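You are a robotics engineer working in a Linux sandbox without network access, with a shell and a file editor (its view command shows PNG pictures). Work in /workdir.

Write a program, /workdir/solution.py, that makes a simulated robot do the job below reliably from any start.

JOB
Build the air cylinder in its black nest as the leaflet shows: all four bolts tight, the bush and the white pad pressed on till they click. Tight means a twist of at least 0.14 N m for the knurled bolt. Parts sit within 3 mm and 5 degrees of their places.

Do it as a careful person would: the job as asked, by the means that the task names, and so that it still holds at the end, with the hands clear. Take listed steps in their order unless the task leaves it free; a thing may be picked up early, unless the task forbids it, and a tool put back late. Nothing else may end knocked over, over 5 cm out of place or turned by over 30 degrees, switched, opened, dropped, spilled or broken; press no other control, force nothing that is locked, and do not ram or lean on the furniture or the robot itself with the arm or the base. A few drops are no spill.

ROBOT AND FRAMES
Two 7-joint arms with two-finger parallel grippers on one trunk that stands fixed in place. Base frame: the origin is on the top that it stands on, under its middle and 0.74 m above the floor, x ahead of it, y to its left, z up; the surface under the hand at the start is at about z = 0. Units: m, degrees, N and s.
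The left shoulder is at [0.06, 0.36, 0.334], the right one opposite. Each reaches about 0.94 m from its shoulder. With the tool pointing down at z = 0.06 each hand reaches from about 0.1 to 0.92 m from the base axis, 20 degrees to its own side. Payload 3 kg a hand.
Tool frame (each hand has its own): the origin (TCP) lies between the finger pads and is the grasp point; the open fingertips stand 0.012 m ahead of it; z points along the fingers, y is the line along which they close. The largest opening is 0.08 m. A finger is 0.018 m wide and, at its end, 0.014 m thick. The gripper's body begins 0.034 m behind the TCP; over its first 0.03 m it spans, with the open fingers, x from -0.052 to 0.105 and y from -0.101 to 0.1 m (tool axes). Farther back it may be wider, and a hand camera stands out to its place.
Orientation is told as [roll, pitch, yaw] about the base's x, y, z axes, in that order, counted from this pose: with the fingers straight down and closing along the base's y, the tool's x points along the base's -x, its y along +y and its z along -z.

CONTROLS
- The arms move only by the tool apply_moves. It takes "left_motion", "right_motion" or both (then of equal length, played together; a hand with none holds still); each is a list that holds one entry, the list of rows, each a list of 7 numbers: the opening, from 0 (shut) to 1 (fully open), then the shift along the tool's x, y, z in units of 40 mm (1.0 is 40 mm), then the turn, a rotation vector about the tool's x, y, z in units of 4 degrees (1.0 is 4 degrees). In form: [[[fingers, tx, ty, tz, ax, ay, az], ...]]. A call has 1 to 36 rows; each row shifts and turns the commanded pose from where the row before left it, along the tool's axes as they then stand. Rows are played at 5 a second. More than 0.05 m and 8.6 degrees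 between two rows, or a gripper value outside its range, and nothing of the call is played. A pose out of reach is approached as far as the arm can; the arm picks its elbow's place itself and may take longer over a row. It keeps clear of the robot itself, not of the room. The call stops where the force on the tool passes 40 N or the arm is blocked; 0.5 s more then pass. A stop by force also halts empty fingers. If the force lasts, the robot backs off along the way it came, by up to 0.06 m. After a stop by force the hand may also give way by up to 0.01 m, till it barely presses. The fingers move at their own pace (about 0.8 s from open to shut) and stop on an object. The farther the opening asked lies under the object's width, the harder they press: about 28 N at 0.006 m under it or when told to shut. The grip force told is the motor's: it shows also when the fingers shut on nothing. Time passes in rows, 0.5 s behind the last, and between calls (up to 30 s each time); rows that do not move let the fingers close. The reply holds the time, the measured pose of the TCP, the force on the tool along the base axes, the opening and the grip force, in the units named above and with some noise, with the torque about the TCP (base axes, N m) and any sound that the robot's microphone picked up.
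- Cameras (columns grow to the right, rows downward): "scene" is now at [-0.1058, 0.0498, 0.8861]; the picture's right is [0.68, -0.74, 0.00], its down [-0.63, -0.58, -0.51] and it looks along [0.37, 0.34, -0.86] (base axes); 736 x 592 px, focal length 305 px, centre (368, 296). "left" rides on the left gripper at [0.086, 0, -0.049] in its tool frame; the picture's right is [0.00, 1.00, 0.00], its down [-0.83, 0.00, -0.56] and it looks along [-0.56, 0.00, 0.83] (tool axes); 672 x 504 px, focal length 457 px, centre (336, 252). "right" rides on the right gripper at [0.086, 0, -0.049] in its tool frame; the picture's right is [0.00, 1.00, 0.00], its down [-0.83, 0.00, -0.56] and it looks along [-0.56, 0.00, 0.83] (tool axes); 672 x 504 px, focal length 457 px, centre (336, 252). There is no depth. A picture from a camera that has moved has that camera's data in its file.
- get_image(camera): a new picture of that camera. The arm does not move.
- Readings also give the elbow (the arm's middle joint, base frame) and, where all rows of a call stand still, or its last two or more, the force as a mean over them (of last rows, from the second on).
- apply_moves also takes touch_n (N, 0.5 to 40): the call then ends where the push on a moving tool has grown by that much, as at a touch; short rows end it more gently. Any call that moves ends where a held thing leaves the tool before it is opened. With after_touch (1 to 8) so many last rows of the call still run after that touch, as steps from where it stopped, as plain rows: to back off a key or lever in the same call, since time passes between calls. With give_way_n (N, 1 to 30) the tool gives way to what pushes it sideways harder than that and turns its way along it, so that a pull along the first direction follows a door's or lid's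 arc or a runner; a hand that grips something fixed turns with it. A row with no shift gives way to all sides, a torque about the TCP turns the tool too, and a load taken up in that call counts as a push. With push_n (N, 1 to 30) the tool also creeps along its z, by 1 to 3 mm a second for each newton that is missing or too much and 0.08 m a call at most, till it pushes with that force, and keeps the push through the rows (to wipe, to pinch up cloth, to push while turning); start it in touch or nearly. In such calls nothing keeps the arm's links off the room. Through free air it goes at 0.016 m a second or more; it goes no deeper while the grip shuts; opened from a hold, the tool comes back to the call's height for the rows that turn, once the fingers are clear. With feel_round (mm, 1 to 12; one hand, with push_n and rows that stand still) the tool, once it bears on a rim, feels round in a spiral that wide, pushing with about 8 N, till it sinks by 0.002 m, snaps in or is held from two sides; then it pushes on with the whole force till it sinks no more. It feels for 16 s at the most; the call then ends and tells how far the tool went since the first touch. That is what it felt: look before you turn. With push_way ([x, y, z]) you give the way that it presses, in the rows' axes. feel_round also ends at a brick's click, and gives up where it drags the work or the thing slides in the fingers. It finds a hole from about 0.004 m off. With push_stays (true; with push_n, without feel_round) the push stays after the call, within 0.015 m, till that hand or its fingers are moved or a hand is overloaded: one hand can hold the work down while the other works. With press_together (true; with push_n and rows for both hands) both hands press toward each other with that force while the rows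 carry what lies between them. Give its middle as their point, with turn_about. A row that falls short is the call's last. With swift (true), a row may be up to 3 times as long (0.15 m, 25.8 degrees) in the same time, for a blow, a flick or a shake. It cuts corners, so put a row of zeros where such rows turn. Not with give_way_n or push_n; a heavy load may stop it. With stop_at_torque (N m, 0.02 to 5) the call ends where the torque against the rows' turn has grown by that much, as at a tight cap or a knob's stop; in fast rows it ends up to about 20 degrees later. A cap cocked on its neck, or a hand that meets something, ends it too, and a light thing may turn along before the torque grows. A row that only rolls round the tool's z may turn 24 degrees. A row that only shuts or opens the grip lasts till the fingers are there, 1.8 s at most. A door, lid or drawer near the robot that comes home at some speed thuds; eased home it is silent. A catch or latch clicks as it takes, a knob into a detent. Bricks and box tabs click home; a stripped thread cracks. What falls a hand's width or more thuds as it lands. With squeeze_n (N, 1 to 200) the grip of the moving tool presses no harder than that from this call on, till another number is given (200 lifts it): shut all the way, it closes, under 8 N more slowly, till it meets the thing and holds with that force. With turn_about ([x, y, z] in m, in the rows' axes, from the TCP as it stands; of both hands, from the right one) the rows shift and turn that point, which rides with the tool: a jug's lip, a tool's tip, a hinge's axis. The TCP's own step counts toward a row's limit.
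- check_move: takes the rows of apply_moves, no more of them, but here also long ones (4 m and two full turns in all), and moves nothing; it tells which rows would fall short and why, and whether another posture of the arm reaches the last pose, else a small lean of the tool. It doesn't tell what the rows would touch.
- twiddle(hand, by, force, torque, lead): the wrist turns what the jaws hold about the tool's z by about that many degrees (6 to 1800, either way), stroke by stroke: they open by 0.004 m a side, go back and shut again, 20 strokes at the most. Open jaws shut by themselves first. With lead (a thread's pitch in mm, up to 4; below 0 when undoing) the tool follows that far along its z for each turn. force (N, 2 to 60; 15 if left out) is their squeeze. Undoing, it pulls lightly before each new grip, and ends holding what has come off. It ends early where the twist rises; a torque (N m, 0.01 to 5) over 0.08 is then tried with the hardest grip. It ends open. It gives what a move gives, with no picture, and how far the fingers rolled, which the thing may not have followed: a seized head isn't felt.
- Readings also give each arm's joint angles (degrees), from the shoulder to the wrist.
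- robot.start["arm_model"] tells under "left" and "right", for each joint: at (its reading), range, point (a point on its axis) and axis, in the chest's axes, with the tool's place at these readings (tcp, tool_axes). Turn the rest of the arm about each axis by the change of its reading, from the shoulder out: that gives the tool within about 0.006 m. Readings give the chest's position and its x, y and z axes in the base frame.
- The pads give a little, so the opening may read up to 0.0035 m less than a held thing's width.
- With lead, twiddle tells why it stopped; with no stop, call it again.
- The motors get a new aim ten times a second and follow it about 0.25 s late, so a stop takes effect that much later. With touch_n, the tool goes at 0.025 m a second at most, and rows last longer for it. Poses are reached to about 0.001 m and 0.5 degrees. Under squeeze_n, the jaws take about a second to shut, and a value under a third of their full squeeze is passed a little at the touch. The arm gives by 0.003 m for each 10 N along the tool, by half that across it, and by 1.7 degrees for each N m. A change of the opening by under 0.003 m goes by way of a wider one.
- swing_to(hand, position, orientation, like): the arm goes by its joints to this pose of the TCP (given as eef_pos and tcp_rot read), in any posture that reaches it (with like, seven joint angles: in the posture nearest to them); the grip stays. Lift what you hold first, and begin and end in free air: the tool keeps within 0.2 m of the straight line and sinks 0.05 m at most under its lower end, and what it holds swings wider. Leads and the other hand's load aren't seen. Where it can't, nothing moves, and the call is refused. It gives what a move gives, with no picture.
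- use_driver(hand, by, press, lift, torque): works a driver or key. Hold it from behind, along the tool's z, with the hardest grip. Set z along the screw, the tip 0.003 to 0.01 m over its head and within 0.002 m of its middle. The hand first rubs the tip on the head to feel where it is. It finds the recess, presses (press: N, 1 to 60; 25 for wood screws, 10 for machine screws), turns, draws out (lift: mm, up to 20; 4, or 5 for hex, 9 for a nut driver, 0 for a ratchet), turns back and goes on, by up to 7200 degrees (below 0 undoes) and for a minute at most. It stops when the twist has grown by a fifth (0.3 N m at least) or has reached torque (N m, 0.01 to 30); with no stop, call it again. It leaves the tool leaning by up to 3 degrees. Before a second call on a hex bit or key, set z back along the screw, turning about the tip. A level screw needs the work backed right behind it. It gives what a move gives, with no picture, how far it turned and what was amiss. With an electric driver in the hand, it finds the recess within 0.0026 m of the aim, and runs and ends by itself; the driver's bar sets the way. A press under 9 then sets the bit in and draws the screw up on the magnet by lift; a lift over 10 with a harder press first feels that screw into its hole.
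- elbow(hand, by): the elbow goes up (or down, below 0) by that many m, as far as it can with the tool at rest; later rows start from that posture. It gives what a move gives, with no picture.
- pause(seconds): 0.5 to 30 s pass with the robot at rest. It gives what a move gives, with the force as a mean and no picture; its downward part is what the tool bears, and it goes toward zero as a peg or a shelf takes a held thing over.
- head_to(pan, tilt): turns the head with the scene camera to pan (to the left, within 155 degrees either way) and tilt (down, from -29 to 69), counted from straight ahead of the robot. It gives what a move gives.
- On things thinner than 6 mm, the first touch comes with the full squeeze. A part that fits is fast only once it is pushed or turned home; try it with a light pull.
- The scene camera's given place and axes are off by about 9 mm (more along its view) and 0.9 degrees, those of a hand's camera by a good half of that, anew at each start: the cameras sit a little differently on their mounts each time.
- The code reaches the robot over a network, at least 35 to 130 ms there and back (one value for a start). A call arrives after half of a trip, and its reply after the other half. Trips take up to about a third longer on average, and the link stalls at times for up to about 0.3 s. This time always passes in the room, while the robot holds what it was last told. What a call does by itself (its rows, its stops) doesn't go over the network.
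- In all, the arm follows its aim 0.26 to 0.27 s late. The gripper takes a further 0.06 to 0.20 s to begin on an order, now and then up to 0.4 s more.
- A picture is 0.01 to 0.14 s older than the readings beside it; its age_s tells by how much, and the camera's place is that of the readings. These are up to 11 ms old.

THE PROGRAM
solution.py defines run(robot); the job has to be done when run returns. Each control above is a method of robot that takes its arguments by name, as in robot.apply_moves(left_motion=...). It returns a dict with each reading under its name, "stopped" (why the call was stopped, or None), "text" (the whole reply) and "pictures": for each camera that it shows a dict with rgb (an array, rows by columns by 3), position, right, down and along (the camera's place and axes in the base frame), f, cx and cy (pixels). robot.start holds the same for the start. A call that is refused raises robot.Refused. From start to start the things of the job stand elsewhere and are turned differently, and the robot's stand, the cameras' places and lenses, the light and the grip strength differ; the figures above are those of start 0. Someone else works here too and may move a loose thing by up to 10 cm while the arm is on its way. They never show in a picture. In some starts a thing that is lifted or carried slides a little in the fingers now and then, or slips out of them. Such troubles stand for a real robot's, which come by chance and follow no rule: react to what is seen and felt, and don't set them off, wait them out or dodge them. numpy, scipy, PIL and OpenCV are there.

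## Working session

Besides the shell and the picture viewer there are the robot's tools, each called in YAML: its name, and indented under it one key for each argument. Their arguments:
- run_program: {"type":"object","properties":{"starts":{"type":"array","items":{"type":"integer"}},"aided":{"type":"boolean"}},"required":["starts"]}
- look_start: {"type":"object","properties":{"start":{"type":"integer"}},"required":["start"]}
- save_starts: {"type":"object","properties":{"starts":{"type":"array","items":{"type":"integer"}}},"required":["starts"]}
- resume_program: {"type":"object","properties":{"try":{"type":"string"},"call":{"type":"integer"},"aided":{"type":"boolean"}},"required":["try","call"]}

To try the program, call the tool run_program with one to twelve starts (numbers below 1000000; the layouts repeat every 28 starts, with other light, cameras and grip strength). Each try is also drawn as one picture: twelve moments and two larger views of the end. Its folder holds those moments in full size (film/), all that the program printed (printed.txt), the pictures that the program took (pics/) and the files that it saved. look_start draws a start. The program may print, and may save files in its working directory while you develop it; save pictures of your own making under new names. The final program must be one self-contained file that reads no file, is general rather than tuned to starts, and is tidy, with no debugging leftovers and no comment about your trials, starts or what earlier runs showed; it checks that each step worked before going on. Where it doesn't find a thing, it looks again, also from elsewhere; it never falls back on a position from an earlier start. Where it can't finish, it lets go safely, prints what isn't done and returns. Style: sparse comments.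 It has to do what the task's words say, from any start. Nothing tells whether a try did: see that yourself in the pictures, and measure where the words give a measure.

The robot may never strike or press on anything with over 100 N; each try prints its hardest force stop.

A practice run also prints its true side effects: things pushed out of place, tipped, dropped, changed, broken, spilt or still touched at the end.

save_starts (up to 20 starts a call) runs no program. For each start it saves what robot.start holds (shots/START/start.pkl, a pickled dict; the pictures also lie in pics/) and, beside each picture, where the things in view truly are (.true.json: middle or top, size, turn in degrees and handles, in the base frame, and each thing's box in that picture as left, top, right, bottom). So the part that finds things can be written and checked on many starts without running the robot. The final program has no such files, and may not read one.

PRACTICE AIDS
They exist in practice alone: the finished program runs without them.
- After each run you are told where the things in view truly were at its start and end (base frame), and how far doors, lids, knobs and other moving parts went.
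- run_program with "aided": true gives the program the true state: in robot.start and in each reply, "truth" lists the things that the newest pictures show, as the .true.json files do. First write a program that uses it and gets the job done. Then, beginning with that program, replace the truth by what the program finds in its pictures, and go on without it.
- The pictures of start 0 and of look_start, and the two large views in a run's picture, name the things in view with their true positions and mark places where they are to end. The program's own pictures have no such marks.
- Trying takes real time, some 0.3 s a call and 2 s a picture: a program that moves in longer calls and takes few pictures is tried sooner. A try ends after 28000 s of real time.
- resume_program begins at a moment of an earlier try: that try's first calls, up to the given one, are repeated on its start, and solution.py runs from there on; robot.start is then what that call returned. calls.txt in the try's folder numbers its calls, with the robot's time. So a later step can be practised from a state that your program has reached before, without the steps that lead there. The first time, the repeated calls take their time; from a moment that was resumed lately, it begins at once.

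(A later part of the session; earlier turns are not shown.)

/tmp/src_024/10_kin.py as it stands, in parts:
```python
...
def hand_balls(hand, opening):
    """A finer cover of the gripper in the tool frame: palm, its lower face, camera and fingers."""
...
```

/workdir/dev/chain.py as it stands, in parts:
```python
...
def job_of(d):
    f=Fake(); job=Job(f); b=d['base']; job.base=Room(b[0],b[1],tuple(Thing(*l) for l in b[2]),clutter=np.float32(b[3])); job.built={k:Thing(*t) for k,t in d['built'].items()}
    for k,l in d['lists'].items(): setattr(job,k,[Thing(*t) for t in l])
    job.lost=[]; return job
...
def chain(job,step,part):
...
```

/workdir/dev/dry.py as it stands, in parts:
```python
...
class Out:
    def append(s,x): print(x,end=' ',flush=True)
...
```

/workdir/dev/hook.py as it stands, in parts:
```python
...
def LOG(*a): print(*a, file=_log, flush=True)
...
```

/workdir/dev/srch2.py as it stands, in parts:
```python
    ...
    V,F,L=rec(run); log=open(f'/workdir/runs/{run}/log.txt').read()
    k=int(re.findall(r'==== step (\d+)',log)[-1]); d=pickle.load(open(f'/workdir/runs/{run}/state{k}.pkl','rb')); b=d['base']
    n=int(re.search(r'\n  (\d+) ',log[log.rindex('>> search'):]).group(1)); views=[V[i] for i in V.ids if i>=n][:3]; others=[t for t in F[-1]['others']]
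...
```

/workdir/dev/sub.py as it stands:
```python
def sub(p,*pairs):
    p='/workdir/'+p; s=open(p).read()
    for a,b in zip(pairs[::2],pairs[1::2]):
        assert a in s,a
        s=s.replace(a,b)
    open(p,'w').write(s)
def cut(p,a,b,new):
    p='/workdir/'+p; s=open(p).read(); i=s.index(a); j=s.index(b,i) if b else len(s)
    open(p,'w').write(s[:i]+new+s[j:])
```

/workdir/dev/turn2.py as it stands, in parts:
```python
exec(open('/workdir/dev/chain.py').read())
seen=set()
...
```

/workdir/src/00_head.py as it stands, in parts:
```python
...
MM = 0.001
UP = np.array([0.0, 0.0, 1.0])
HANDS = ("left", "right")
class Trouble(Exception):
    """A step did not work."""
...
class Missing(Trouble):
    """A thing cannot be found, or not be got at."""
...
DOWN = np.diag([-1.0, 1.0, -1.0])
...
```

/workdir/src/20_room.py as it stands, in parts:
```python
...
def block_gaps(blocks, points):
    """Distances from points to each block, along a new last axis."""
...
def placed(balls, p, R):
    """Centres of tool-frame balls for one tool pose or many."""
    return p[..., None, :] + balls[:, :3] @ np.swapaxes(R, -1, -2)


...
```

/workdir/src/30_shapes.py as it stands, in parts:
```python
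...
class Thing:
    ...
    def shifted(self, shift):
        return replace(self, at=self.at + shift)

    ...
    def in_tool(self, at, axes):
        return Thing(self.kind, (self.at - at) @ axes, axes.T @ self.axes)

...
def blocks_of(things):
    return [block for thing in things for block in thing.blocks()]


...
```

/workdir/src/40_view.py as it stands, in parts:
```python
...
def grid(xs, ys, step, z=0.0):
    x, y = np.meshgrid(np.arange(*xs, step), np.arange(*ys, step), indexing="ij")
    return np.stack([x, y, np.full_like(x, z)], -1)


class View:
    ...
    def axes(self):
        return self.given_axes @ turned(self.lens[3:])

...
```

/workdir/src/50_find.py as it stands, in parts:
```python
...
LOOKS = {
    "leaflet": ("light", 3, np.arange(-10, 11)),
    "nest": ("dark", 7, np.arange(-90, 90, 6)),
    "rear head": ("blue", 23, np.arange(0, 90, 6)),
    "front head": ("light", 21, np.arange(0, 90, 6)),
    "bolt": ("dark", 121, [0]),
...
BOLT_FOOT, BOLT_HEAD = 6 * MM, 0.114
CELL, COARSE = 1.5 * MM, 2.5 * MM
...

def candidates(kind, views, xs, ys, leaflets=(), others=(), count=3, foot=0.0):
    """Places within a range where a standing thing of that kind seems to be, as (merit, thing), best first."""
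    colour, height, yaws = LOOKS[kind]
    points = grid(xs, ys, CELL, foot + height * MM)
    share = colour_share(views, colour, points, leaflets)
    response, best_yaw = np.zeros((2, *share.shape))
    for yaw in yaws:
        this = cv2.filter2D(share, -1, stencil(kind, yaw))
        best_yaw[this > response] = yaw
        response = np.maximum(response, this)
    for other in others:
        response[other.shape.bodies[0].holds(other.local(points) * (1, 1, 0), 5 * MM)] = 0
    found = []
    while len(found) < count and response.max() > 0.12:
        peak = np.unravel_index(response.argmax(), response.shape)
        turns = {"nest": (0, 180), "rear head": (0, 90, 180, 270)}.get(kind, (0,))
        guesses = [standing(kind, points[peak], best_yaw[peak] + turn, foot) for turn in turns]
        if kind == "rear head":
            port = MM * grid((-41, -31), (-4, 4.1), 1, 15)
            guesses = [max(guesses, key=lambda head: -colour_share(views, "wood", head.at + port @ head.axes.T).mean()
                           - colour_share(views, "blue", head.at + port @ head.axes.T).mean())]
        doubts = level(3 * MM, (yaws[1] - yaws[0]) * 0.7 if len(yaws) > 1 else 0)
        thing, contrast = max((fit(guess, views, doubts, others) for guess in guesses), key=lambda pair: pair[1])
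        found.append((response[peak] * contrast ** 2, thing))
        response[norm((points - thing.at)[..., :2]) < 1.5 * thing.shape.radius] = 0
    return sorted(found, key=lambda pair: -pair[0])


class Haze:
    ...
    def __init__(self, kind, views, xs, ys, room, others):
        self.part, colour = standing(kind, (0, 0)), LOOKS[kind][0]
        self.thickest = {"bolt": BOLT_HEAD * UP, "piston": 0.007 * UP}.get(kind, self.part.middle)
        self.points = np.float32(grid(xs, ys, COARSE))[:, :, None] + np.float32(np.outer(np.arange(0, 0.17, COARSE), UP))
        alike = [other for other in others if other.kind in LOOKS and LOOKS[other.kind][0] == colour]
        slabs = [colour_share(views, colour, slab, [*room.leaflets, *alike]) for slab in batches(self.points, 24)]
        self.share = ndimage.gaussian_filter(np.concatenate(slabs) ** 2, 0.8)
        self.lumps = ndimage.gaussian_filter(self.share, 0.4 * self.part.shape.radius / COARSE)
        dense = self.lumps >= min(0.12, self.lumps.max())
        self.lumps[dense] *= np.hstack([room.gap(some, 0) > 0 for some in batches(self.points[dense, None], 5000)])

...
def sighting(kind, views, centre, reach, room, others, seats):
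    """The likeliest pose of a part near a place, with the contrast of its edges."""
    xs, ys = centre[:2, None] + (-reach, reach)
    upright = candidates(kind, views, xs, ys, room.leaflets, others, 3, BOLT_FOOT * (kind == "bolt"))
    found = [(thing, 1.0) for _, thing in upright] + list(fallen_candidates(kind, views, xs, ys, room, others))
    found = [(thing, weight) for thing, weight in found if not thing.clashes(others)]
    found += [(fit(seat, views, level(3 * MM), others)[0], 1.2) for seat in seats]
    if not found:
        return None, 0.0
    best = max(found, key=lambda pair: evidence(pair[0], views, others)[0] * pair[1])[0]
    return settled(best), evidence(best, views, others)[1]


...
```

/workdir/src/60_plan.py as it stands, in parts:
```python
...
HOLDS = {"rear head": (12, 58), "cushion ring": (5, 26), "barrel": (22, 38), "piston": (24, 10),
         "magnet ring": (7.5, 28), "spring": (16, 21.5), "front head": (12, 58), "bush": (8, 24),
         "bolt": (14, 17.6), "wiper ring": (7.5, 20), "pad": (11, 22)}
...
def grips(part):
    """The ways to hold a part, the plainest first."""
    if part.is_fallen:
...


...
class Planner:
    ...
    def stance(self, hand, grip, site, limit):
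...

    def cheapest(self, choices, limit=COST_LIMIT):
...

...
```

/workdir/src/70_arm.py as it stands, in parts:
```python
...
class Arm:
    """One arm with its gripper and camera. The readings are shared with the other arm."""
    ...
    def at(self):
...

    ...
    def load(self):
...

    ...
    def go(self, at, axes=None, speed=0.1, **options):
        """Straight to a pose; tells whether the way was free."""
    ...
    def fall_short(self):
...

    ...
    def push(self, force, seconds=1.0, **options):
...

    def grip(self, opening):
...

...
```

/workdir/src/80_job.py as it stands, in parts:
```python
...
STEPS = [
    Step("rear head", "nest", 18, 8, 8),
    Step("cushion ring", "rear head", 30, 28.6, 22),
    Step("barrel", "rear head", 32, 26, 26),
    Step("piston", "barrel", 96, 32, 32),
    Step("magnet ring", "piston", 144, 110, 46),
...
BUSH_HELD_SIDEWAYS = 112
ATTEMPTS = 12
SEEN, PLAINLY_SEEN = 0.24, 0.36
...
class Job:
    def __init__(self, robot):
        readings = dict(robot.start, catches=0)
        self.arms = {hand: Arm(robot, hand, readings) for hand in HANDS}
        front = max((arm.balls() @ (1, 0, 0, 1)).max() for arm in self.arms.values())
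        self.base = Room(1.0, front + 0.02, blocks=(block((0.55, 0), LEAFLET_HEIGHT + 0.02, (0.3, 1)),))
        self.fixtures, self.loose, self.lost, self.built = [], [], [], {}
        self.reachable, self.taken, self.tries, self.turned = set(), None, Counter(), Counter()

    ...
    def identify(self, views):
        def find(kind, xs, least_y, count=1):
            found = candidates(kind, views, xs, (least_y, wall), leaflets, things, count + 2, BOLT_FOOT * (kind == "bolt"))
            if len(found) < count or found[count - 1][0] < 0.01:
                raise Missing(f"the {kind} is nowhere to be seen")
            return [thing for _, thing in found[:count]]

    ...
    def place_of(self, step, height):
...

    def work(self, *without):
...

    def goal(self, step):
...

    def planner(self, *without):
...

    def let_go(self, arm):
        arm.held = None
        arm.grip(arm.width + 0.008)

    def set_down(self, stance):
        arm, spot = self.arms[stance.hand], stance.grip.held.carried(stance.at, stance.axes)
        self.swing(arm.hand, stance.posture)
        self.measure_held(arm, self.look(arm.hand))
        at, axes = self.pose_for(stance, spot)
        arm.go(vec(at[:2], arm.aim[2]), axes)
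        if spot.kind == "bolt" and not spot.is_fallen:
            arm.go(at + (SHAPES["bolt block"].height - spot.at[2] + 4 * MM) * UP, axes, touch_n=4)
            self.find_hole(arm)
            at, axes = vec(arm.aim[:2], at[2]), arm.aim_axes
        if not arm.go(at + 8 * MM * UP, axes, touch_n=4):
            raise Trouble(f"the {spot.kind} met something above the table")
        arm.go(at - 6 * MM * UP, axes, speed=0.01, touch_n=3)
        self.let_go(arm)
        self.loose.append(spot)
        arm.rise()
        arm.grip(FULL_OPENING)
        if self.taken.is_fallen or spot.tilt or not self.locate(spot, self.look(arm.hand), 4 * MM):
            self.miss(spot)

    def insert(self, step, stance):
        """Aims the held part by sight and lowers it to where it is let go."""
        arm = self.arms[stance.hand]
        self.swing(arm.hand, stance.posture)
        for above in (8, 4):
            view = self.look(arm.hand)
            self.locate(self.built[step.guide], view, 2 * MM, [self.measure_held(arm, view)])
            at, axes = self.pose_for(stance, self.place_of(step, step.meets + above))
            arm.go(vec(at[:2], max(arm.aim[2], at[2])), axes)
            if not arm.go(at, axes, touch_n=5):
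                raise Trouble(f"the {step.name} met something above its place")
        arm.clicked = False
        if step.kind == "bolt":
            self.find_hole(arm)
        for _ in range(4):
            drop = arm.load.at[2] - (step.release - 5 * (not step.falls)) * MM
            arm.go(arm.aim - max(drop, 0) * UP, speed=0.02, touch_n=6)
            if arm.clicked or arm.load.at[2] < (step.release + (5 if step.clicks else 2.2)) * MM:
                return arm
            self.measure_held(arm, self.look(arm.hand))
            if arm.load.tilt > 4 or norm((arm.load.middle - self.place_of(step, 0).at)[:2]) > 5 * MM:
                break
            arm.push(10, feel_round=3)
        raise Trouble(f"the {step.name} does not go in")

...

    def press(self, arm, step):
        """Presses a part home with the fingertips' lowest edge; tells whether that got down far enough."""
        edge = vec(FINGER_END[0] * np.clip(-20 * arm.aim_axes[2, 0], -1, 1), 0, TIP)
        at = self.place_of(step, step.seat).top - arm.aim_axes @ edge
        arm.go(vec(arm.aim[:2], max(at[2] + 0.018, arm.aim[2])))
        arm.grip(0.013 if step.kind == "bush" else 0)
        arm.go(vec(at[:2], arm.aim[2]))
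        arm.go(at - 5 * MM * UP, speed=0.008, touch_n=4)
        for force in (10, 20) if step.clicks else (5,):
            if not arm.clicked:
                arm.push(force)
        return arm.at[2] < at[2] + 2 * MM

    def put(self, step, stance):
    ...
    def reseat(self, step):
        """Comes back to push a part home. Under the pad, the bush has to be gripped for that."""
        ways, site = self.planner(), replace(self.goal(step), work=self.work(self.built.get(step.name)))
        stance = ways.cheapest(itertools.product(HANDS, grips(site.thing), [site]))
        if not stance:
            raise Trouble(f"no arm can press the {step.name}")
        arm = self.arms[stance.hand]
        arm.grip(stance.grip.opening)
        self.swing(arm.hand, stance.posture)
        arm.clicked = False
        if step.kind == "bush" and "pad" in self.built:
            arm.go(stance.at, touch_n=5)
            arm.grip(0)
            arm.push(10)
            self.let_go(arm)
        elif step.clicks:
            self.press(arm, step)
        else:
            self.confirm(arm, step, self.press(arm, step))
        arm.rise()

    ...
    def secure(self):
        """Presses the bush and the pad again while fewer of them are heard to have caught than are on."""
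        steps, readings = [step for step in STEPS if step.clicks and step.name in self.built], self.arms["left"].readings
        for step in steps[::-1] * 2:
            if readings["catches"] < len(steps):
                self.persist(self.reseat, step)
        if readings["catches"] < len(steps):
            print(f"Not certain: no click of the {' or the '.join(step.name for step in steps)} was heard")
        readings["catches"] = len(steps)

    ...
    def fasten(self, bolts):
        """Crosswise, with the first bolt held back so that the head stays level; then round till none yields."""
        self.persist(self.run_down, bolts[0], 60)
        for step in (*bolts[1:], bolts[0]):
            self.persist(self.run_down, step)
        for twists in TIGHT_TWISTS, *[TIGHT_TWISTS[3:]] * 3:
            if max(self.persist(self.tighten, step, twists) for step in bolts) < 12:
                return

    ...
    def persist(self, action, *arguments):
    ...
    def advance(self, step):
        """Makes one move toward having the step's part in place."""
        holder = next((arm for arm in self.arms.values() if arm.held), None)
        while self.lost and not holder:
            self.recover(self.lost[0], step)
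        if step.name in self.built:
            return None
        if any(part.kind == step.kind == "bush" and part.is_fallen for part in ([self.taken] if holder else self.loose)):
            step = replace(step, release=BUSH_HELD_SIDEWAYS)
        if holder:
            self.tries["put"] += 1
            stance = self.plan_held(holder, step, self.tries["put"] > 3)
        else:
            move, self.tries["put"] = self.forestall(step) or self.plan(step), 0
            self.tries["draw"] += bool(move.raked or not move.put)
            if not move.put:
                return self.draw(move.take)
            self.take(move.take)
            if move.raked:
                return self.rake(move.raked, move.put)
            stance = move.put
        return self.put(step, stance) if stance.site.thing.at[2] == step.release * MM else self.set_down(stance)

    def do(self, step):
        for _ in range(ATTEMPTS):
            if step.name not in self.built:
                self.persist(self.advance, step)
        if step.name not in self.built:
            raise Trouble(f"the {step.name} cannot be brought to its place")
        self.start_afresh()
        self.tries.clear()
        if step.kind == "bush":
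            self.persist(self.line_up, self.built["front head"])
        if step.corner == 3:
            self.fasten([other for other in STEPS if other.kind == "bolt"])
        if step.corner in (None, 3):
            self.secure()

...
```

```bash
cd /workdir && python - <<'E'
exec(open('dev/sub.py').read())
sub('src/80_job.py','''    def let_go(self, arm):
''','''    def lower(self, arm, at, axes, ground):
        """Brings a held part to a pose over some ground. If it touches early, it may have slid down that far."""
        if arm.go(at, axes, touch_n=4.5):
            return
        slide = arm.load.floor - ground
        if arm.touched and slide < HOLDS[arm.held.kind][0] * MM:
            arm.held = arm.load.shifted(-slide * UP).in_tool(arm.at, arm.axes)
        arm.shunned.append(arm.goal)
        raise Trouble(f"the {arm.held.kind} met something on its way down")

    def let_go(self, arm):
''','''        if not arm.go(at + 8 * MM * UP, axes, touch_n=4):
            raise Trouble(f"the {spot.kind} met something above the table")
''','''        self.lower(arm, at + 8 * MM * UP, axes, spot.floor)
''','''            if not arm.go(at, axes, touch_n=5):
                raise Trouble(f"the {step.name} met something above its place")
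''','''            self.lower(arm, at, axes, step.meets * MM)
''','''        """Comes back to push a part home. Under the pad, the bush has to be gripped for that."""
''','''        """Comes back to push a part home. Between the bolts, the bush has to be gripped for that."""
''','''        if step.kind == "bush" and "pad" in self.built:
            arm.go(stance.at, touch_n=5)
            arm.grip(0)
            arm.push(10)
            self.let_go(arm)
''','''        if step.kind == "bush" and "bolt 1" in self.built:
            if not arm.go(stance.at + 2 * MM * UP, touch_n=4):
                arm.fall_short()
            arm.grip(0)
            self.push_home(arm, step)
            self.let_go(arm)
''','''        for force in (10, 20) if step.clicks else (5,):
            if not arm.clicked:
                arm.push(force)
        return arm.at[2] < at[2] + 2 * MM
''','''        self.push_home(arm, step)
        return arm.at[2] < at[2] + 2 * MM
''','''    def press(self, arm, step):
''','''    def push_home(self, arm, step):
        for force in (10, 20) if step.clicks else (5,):
            if not arm.clicked:
                arm.push(force)

    def press(self, arm, step):
''','''        holder = next((arm for arm in self.arms.values() if arm.held), None)
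        while self.lost''','''        self.tries["move"] += 1
        if self.tries["move"] > 2 * ATTEMPTS:
            raise Missing(f"the {step.name} cannot be brought to its place")
        holder = next((arm for arm in self.arms.values() if arm.held), None)
        while self.lost''','''        for _ in range(ATTEMPTS):
            if step.name not in self.built:
                self.persist(self.advance, step)
        if step.name not in self.built:
            raise Trouble(f"the {step.name} cannot be brought to its place")
''','''        while step.name not in self.built:
            self.persist(self.advance, step)
''','ATTEMPTS = 12','ATTEMPTS = 16')
E
cat > /tmp/r.py <<'E'
exec(open('/workdir/dev/chain.py').read())
for run in sorted(glob.glob('/workdir/runs/028_*'))+['/workdir/runs/025_start160']:
  for k in 12,13:
    try: job=job_of(pickle.load(open(run+f'/state{k}.pkl','rb')))
    except Exception as e: continue
    if k==13: job.built['pad']=job.place_of(STEPS[13],132)
    step=STEPS[7]; self=job
    ways, site = self.planner(), replace(self.goal(step), work=self.work(self.built.get(step.name)))
    s = ways.cheapest(itertools.product(HANDS, grips(site.thing), [site]))
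    B=hand_balls(s.hand,s.grip.opening); c=placed(B,s.at,s.axes)
    print(run[-3:],k,s.hand,Rotation.from_matrix(s.axes@DOWN).as_euler('xyz',degrees=True),round(s.cost,1),'gap',((block_gaps(site.work,c).min(-1)-B[:,3]).min()*1000).round(1),'bolts',((block_gaps(blocks_of([job.built[t.name] for t in STEPS[8:12]]),c).min(-1)-B[:,3]).min()*1000).round(1))
E
OMP_NUM_THREADS=1 python /tmp/r.py
```

```text
198 12 left [-0.    6.   -0.02] 3.6 gap 0.0 bolts 0.0
198 13 left [-0.    6.   -0.02] 4.7 gap 0.0 bolts 0.0
201 12 right [ 0.    0.   90.02] 0.2 gap 0.9 bolts 0.9
201 13 right [ 0.    0.   90.02] 1.4 gap 0.9 bolts 0.9
204 12 right [ 0.    0.   89.97] 0.2 gap 1.2 bolts 2.3
204 13 right [ 0.    0.   89.97] 1.4 gap 1.2 bolts 2.3
206 12 right [ 0.    0.   89.99] 0.2 gap 1.2 bolts 2.3
206 13 right [ 0.    0.   89.99] 1.4 gap 1.2 bolts 2.3
207 12 right [ 0.    0.   89.87] 0.2 gap 1.2 bolts 3.0
207 13 right [ 0.    0.   89.87] 1.4 gap 1.2 bolts 3.0
208 12 right [ 0.    0.   89.97] 0.2 gap 1.0 bolts 1.0
208 13 right [ 0.    0.   89.97] 1.4 gap 1.0 bolts 1.0
209 12 right [ 0.    0.   89.99] 0.2 gap 1.2 bolts 3.1
209 13 right [ 0.    0.   89.99] 1.4 gap 1.2 bolts 3.1
210 12 right [ 0.  0. 90.] 0.2 gap 1.2 bolts 2.8
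210 13 right [ 0.  0. 90.] 1.4 gap 1.2 bolts 2.8
215 12 right [ 0.    0.   89.83] 0.5 gap 1.0 bolts 1.0
215 13 right [ 0.    0.   89.83] 1.7 gap 1.0 bolts 1.0
219 12 right [ 0.    0.   89.94] 0.2 gap 1.2 bolts 2.4
219 13 right [ 0.    0.   89.94] 1.4 gap 1.2 bolts 2.4
222 12 right [ 0.    0.   89.96] 0.2 gap 1.2 bolts 2.2
222 13 right [ 0.    0.   89.96] 1.4 gap 1.2 bolts 2.2
```

```bash
cd /workdir && for r in 198 201 208 215; do echo == $r; sed -n '/>> run_down bolt 1/,/==== step 12/p' runs/028_start$r/log.txt | grep -E "fit locate" | sed -E 's/yaw.*moved/moved/; s/ z\[.*//; s/  +/ /g' | sort -k5,5 -s| cut -c12-; done
```

```text
== 198
[898] bolt [308.2 443. 18. ] moved [-0.3 -0.1 0. ] c 0.66 TRUE [308. 443. 79.]
[608] bolt [308.4 442.9 24. ] moved [ 0.3 -0. 0. ] c 0.66 TRUE [309. 443. 85.]
[838] bolt [308.5 443.1 18. ] moved [0.1 0.2 0. ] c 0.67 TRUE [308. 443. 79.]
[928] bolt [308.8 486.2 18.2] moved [-0.6 -0.1 0. ] c 0.60 TRUE [308. 486. 79.]
[743] bolt [309.2 485.9 24. ] moved [ 0.1 -0.7 0. ] c 0.63 TRUE [308. 486. 84.]
[868] bolt [309.4 486.3 18.2] moved [0.2 0.3 0. ] c 0.62 TRUE [308. 487. 79.]
[853] bolt [351.3 443.4 18.9] moved [-1.1 1.4 0. ] c 0.50 TRUE [351. 443. 79.]
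[913] bolt [351.6 444. 18.9] moved [0.3 0.6 0. ] c 0.51 TRUE [352. 444. 79.]
[883] bolt [351.7 486.2 18. ] moved [-0.2 -0.2 0. ] c 0.54 TRUE [352. 486. 79.]
[810] bolt [351.8 486.3 18.2] moved [-0.1 0. 0. ] c 0.53 TRUE [352. 486. 79.]
[566] bolt [351.9 486.3 24. ] moved [ 0.2 -0.1 0. ] c 0.53 TRUE [352. 486. 85.]
[824] bolt [351.9 486.4 18. ] moved [0.1 0.1 0. ] c 0.53 TRUE [351. 486. 79.]
[694] bolt [352.3 442. 24. ] moved [ 0.3 -0.9 0. ] c 0.32 TRUE [351. 444. 84.]
== 201
[828] bolt [307.9 243.7 18. ] moved [-0.4 -0.1 0. ] c 0.65 TRUE [308. 244. 79.]
[877] bolt [308. 243.2 18. ] moved [ 0.2 -0.5 0. ] c 0.65 TRUE [308. 243. 79.]
[901] bolt [308.1 286. 18. ] moved [-0.4 -0.3 0. ] c 0.52 TRUE [308. 286. 79.]
[675] bolt [308.3 243.8 24. ] moved [ 0.1 -0.1 0. ] c 0.54 TRUE [308. 244. 85.]
[852] bolt [308.5 286.3 18. ] moved [-0.3 0. 0. ] c 0.53 TRUE [309. 287. 79.]
[760] bolt [308.8 286.3 24. ] moved [ 1.2 -0.6 0. ] c 0.53 TRUE [309. 286. 85.]
[816] bolt [350.9 286.5 18. ] moved [-0.3 -0.1 0. ] c 0.59 TRUE [351. 287. 79.]
[865] bolt [351. 286.5 18. ] moved [0.1 0.1 0. ] c 0.60 TRUE [351. 287. 79.]
[637] bolt [351.1 286.9 24. ] moved [0.2 0.2 0. ] c 0.57 TRUE [351. 287. 85.]
[799] bolt [351.2 286.6 18.2] moved [ 0.1 -0.3 0. ] c 0.54 TRUE [351. 287. 79.]
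[840] bolt [351.3 243.9 18. ] moved [-0.2 0.2 0. ] c 0.52 TRUE [351. 244. 79.]
[889] bolt [351.4 243.9 18. ] moved [ 0.2 -0. 0. ] c 0.51 TRUE [352. 244. 79.]
[721] bolt [351.5 243.6 24. ] moved [ 0.6 -0.2 0. ] c 0.51 TRUE [352. 244. 85.]
== 208
[794] bolt [307.7 286.3 24. ] moved [-0.5 0.2 0. ] c 0.52 TRUE [308. 286. 85.]
[916] bolt [307.9 243.3 18. ] moved [-0.5 0.4 0. ] c 0.61 TRUE [308. 244. 79.]
[888] bolt [308.1 286.2 18. ] moved [ 0.4 -0.1 -0. ] c 0.51 TRUE [308. 286. 79.]
[709] bolt [308.2 244.2 24. ] moved [0.3 1. 0. ] c 0.51 TRUE [308. 244. 85.]
[964] bolt [308.2 243.4 18. ] moved [0.3 0. 0. ] c 0.63 TRUE [308. 244. 79.]
[988] bolt [308.2 286.2 18. ] moved [-0.4 -0.6 0. ] c 0.50 TRUE [308. 286. 79.]
[864] bolt [308.5 243. 18. ] moved [ 0.2 -1.2 0. ] c 0.61 TRUE [309. 243. 79.]
[939] bolt [308.5 286.8 18. ] moved [0.4 0.6 0. ] c 0.51 TRUE [309. 287. 79.]
[834] bolt [351.1 286.8 18.2] moved [-0.1 0.1 0. ] c 0.51 TRUE [351. 287. 79.]
[852] bolt [351.1 286.1 18. ] moved [ 0.1 -0.7 0. ] c 0.54 TRUE [351. 287. 79.]
[976] bolt [351.1 243.3 18. ] moved [-0.4 -0.2 0. ] c 0.48 TRUE [351. 243. 79.]
[671] bolt [351.2 286.7 24. ] moved [-0.4 -0.2 0. ] c 0.53 TRUE [351. 286. 85.]
[876] bolt [351.2 243.1 18. ] moved [-0.3 -0.7 0. ] c 0.47 TRUE [351. 243. 79.]
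[904] bolt [351.3 286.4 18. ] moved [0.2 0.3 0. ] c 0.53 TRUE [351. 287. 79.]
[755] bolt [351.5 243.7 24. ] moved [-0.2 0.5 0. ] c 0.49 TRUE [352. 244. 85.]
[927] bolt [351.5 243.5 18. ] moved [0.3 0.4 0. ] c 0.49 TRUE [352. 244. 79.]
[952] bolt [351.6 286.5 18. ] moved [0.2 0.1 0. ] c 0.56 TRUE [352. 287. 79.]
== 215
[738] bolt [257.8 286.3 24. ] moved [-0.2 -0.2 0. ] c 0.41 TRUE [258. 286. 85.]
[913] bolt [258. 243.9 18. ] moved [-0.2 0.2 0. ] c 0.48 TRUE [258. 244. 79.]
[938] bolt [258. 286. 18.] moved [-0.1 -0.4 0. ] c 0.40 TRUE [258. 286. 79.]
[656] bolt [258.1 243.7 24. ] moved [0.7 0.2 0. ] c 0.47 TRUE [258. 244. 85.]
[833] bolt [258.1 286.4 18. ] moved [0.2 0.1 0. ] c 0.40 TRUE [258. 286. 79.]
[887] bolt [258.1 286.4 18. ] moved [0.1 0. 0. ] c 0.37 TRUE [258. 287. 79.]
[989] bolt [258.1 286. 18. ] moved [0.1 0. 0. ] c 0.39 TRUE [258. 286. 79.]
[963] bolt [258.2 243.9 18. ] moved [ 0.2 -0.1 0. ] c 0.49 TRUE [258. 244. 79.]
[862] bolt [258.3 243.8 18. ] moved [-0.1 0. 0. ] c 0.47 TRUE [258. 244. 79.]
[804] bolt [258.4 243.8 18. ] moved [0.3 0.1 0. ] c 0.50 TRUE [259. 244. 79.]
[874] bolt [300.7 243.6 18. ] moved [-0.4 -0.1 0. ] c 0.37 TRUE [301. 243. 79.]
[899] bolt [300.7 286.5 18. ] moved [-0.4 0.2 0. ] c 0.38 TRUE [301. 287. 79.]
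[976] bolt [300.9 243.5 18. ] moved [-0.2 -0.6 0. ] c 0.39 TRUE [301. 243. 79.]
[618] bolt [301. 286.3 24. ] moved [ 0.8 -0.8 0. ] c 0.44 TRUE [301. 287. 85.]
[792] bolt [301.1 286.8 18. ] moved [-0.2 0.2 0. ] c 0.43 TRUE [301. 287. 79.]
[848] bolt [301.1 286.2 18. ] moved [-0. -0.6 0. ] c 0.41 TRUE [301. 286. 79.]
[926] bolt [301.1 244.1 18. ] moved [0.3 0.5 0. ] c 0.37 TRUE [301. 244. 79.]
[699] bolt [301.2 244.1 24. ] moved [0.3 0.9 0. ] c 0.39 TRUE [302. 244. 85.]
[817] bolt [301.2 243.7 18. ] moved [-0.1 -0.3 0. ] c 0.38 TRUE [301. 243. 79.]
[952] bolt [301.2 286.8 18. ] moved [0.5 0.3 0. ] c 0.45 TRUE [301. 287. 79.]
[778] bolt [301.3 286.6 18.2] moved [0.3 0.3 0. ] c 0.44 TRUE [301. 287. 79.]
```

```bash
cd /workdir && python - <<'E'
exec(open('dev/sub.py').read())
sub('src/80_job.py','''        self.persist(self.run_down, bolts[0], 60)
''','''        for centred in self.built["piston"], self.built["bush"]:
            centred.at[:2] = self.built["front head"].at[:2]
        self.persist(self.run_down, bolts[0], 60)
''')
E
sed -i 's/    step=STEPS\[7\]; self=job/    step=STEPS[7]; self=job; job.built["piston"].at[:2]=job.built["front head"].at[:2]/' /tmp/r.py; OMP_NUM_THREADS=1 python /tmp/r.py | awk 'NR%2'; grep -h -A4 ">> confirm bush" runs/028_*/log.txt | grep "fit locate" | sed -E 's/yaw.*moved/moved/; s/ z\[.*//; s/  +/ /g'; grep -h -A6 ">> confirm bush" runs/028_*/log.txt | grep -c "fit locate"; awk 'length>120 {print FILENAME": "FNR": "length}' src/*.py
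```

```text
198 12 left [-0.    6.   -0.02] 3.6 gap 0.9 bolts 0.9
201 12 right [ 0.    0.   90.02] 0.2 gap 1.2 bolts 2.1
204 12 right [ 0.    0.   97.47] 0.2 gap 0.3 bolts 0.3
206 12 right [ 0.    0.   89.99] 0.2 gap 1.2 bolts 2.3
207 12 right [ 0.    0.   89.87] 0.2 gap 1.2 bolts 2.9
208 12 right [ 0.    0.   89.97] 0.2 gap 1.2 bolts 2.9
209 12 right [ 0.    0.   89.99] 0.2 gap 1.2 bolts 2.8
210 12 right [ 0.  0. 90.] 0.2 gap 1.2 bolts 2.2
215 12 right [ 0.    0.   89.83] 0.5 gap 1.2 bolts 2.6
219 12 right [ 0.    0.   89.94] 0.2 gap 1.2 bolts 2.4
222 12 right [ 0.    0.   97.46] 0.2 gap 0.2 bolts 0.2
0
src/50_find.py: 93: 121
src/80_job.py: 165: 123
src/80_job.py: 570: 121
src/80_job.py: 674: 121
```

```bash
cd /workdir && python - <<'E'
exec(open('dev/sub.py').read())
sub('src/80_job.py','''        ways, site = self.planner(), replace(self.goal(step), work=self.work(self.built.get(step.name)))
        stance = ways.cheapest(itertools.product(HANDS, grips(site.thing), [site]))
''','''        gripped = step.kind == "bush" and "bolt 1" in self.built
        spins = range(0, 360, 90 if gripped else 10)
        site = replace(self.goal(step), work=self.work(self.built.get(step.name)), spins=spins)
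        stance = self.planner().cheapest(itertools.product(HANDS, grips(site.thing), [site]))
''','''        if step.kind == "bush" and "bolt 1" in self.built:
            if not''','''        if gripped:
            if not''',
'''            found = candidates(kind, views, xs, (least_y, wall), leaflets, things, count + 2, BOLT_FOOT * (kind == "bolt"))
''','''            found = candidates(kind, views, xs, (least_y, wall), leaflets, things, count + 2)
''',
'''        steps, readings = [step for step in STEPS if step.clicks and step.name in self.built], self.arms["left"].readings
''','''        steps = [step for step in STEPS if step.clicks and step.name in self.built]
''','''            if readings["catches"] < len(steps):
                self.persist''','''            if self.readings["catches"] < len(steps):
                self.persist''','''        if readings["catches"] < len(steps):''','''        if self.readings["catches"] < len(steps):''',
'''        readings["catches"] = len(steps)''','''        self.readings["catches"] = len(steps)''',
'''        readings = dict(robot.start, catches=0)
        self.arms = {hand: Arm(robot, hand, readings) for hand in HANDS}''','''        self.readings = dict(robot.start, catches=0)
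        self.arms = {hand: Arm(robot, hand, self.readings) for hand in HANDS}''',
'''        if any(part.kind == step.kind == "bush" and part.is_fallen for part in ([self.taken] if holder else self.loose)):
''','''        parts = [self.taken] if holder else self.loose
        if any(part.kind == step.kind == "bush" and part.is_fallen for part in parts):
''')
sub('src/50_find.py','''def candidates(kind, views, xs, ys, leaflets=(), others=(), count=3, foot=0.0):''','''def candidates(kind, views, xs, ys, leaflets, others, count=3):''',
'''    colour, height, yaws = LOOKS[kind]
''','''    (colour, height, yaws), foot = LOOKS[kind], BOLT_FOOT * (kind == "bolt")
''','''room.leaflets, others, 3, BOLT_FOOT * (kind == "bolt"))''','''room.leaflets, others)''',
'''        self.points = np.float32(grid(xs, ys, COARSE))[:, :, None] + np.float32(np.outer(np.arange(0, 0.17, COARSE), UP))
''','''        levels = np.outer(np.arange(0, 0.17, COARSE), UP)
        self.points = np.float32(grid(xs, ys, COARSE))[:, :, None] + np.float32(levels)
''')
E
cat > dev/e12.py <<'E'
exec(open('/workdir/dev/e11.py').read())
def _pop(s):
    def pull(arm, step): arm.go(arm.aim + 7 * MM * UP, speed=.01); LOG('TEST POP', s.readings['catches'])
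    s.push_home = pull
    try: s.reseat(STEPS[7])
    finally: del s.push_home
def _fasten2(s, bolts):
    for c in s.built["piston"], s.built["bush"]: c.at[:2] = s.built["front head"].at[:2]
    if POP.get(_last['layout']) == 'bolts': _pop(s)
Job.fasten = _fasten2
_finish1 = Job.finish
def _finish2(s):
    if POP.get(_last['layout']) == 'pad' and 'pad' in s.built: _pop(s); s.secure()
    _finish1(s)
Job.finish = _finish2
E
cat > dev/modes.py <<'E'
SEED = 3
FASTEN = ()
POP = {2: 'bolts', 0: 'bolts', 4: 'bolts', 1: 'pad', 6: 'pad', 22: 'pad'}
MODES = {2: {'barrel': 'mid', 'wiper ring': 'mid'}, 0: {'piston': 'mid', 'bolt 2': 'mid'}, 4: {'spring': 'mid', 'front head': 'work'},
 1: {'rear head': 'mid', 'bush': 'mid'}, 6: {'cushion ring': 'mid', 'bolt 3': 'work'}, 22: {'magnet ring': 'mid', 'pad': 'mid'},
 15: {'barrel': 'work', 'bolt 1': 'mid'}, 17: {'piston': 'work', 'pad': 'work'}, 18: {'spring': 'work', 'wiper ring': 'work'},
 20: {'front head': 'mid', 'bolt 4': 'work'}, 21: {'bush': 'work', 'cushion ring': 'work'}, 25: {'magnet ring': 'work', 'rear head': 'work'}}
E
dev/mk.sh 99 "" 0 dev/e12.py; OMP_NUM_THREADS=1 python dev/dry.py 2 2>&1 | tail -5 | cut -c1-300
```

```text
2 l48:4/3(11,1) l12:4/2(27,79) l24:1/1(4,0) l24:1/1(6,0) l24:1/1(6,0) l18:1/2(5,0) l42:3/2(5,0) l24:1/1(4,0) l18:1/1(6,0) r-18:1/1(6,0) r-24:1/1(5,0) l24:1/1(5,0) r-24:2/1(7,0) l24:1/1(5,0) swings 195 cpu 53 10
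```

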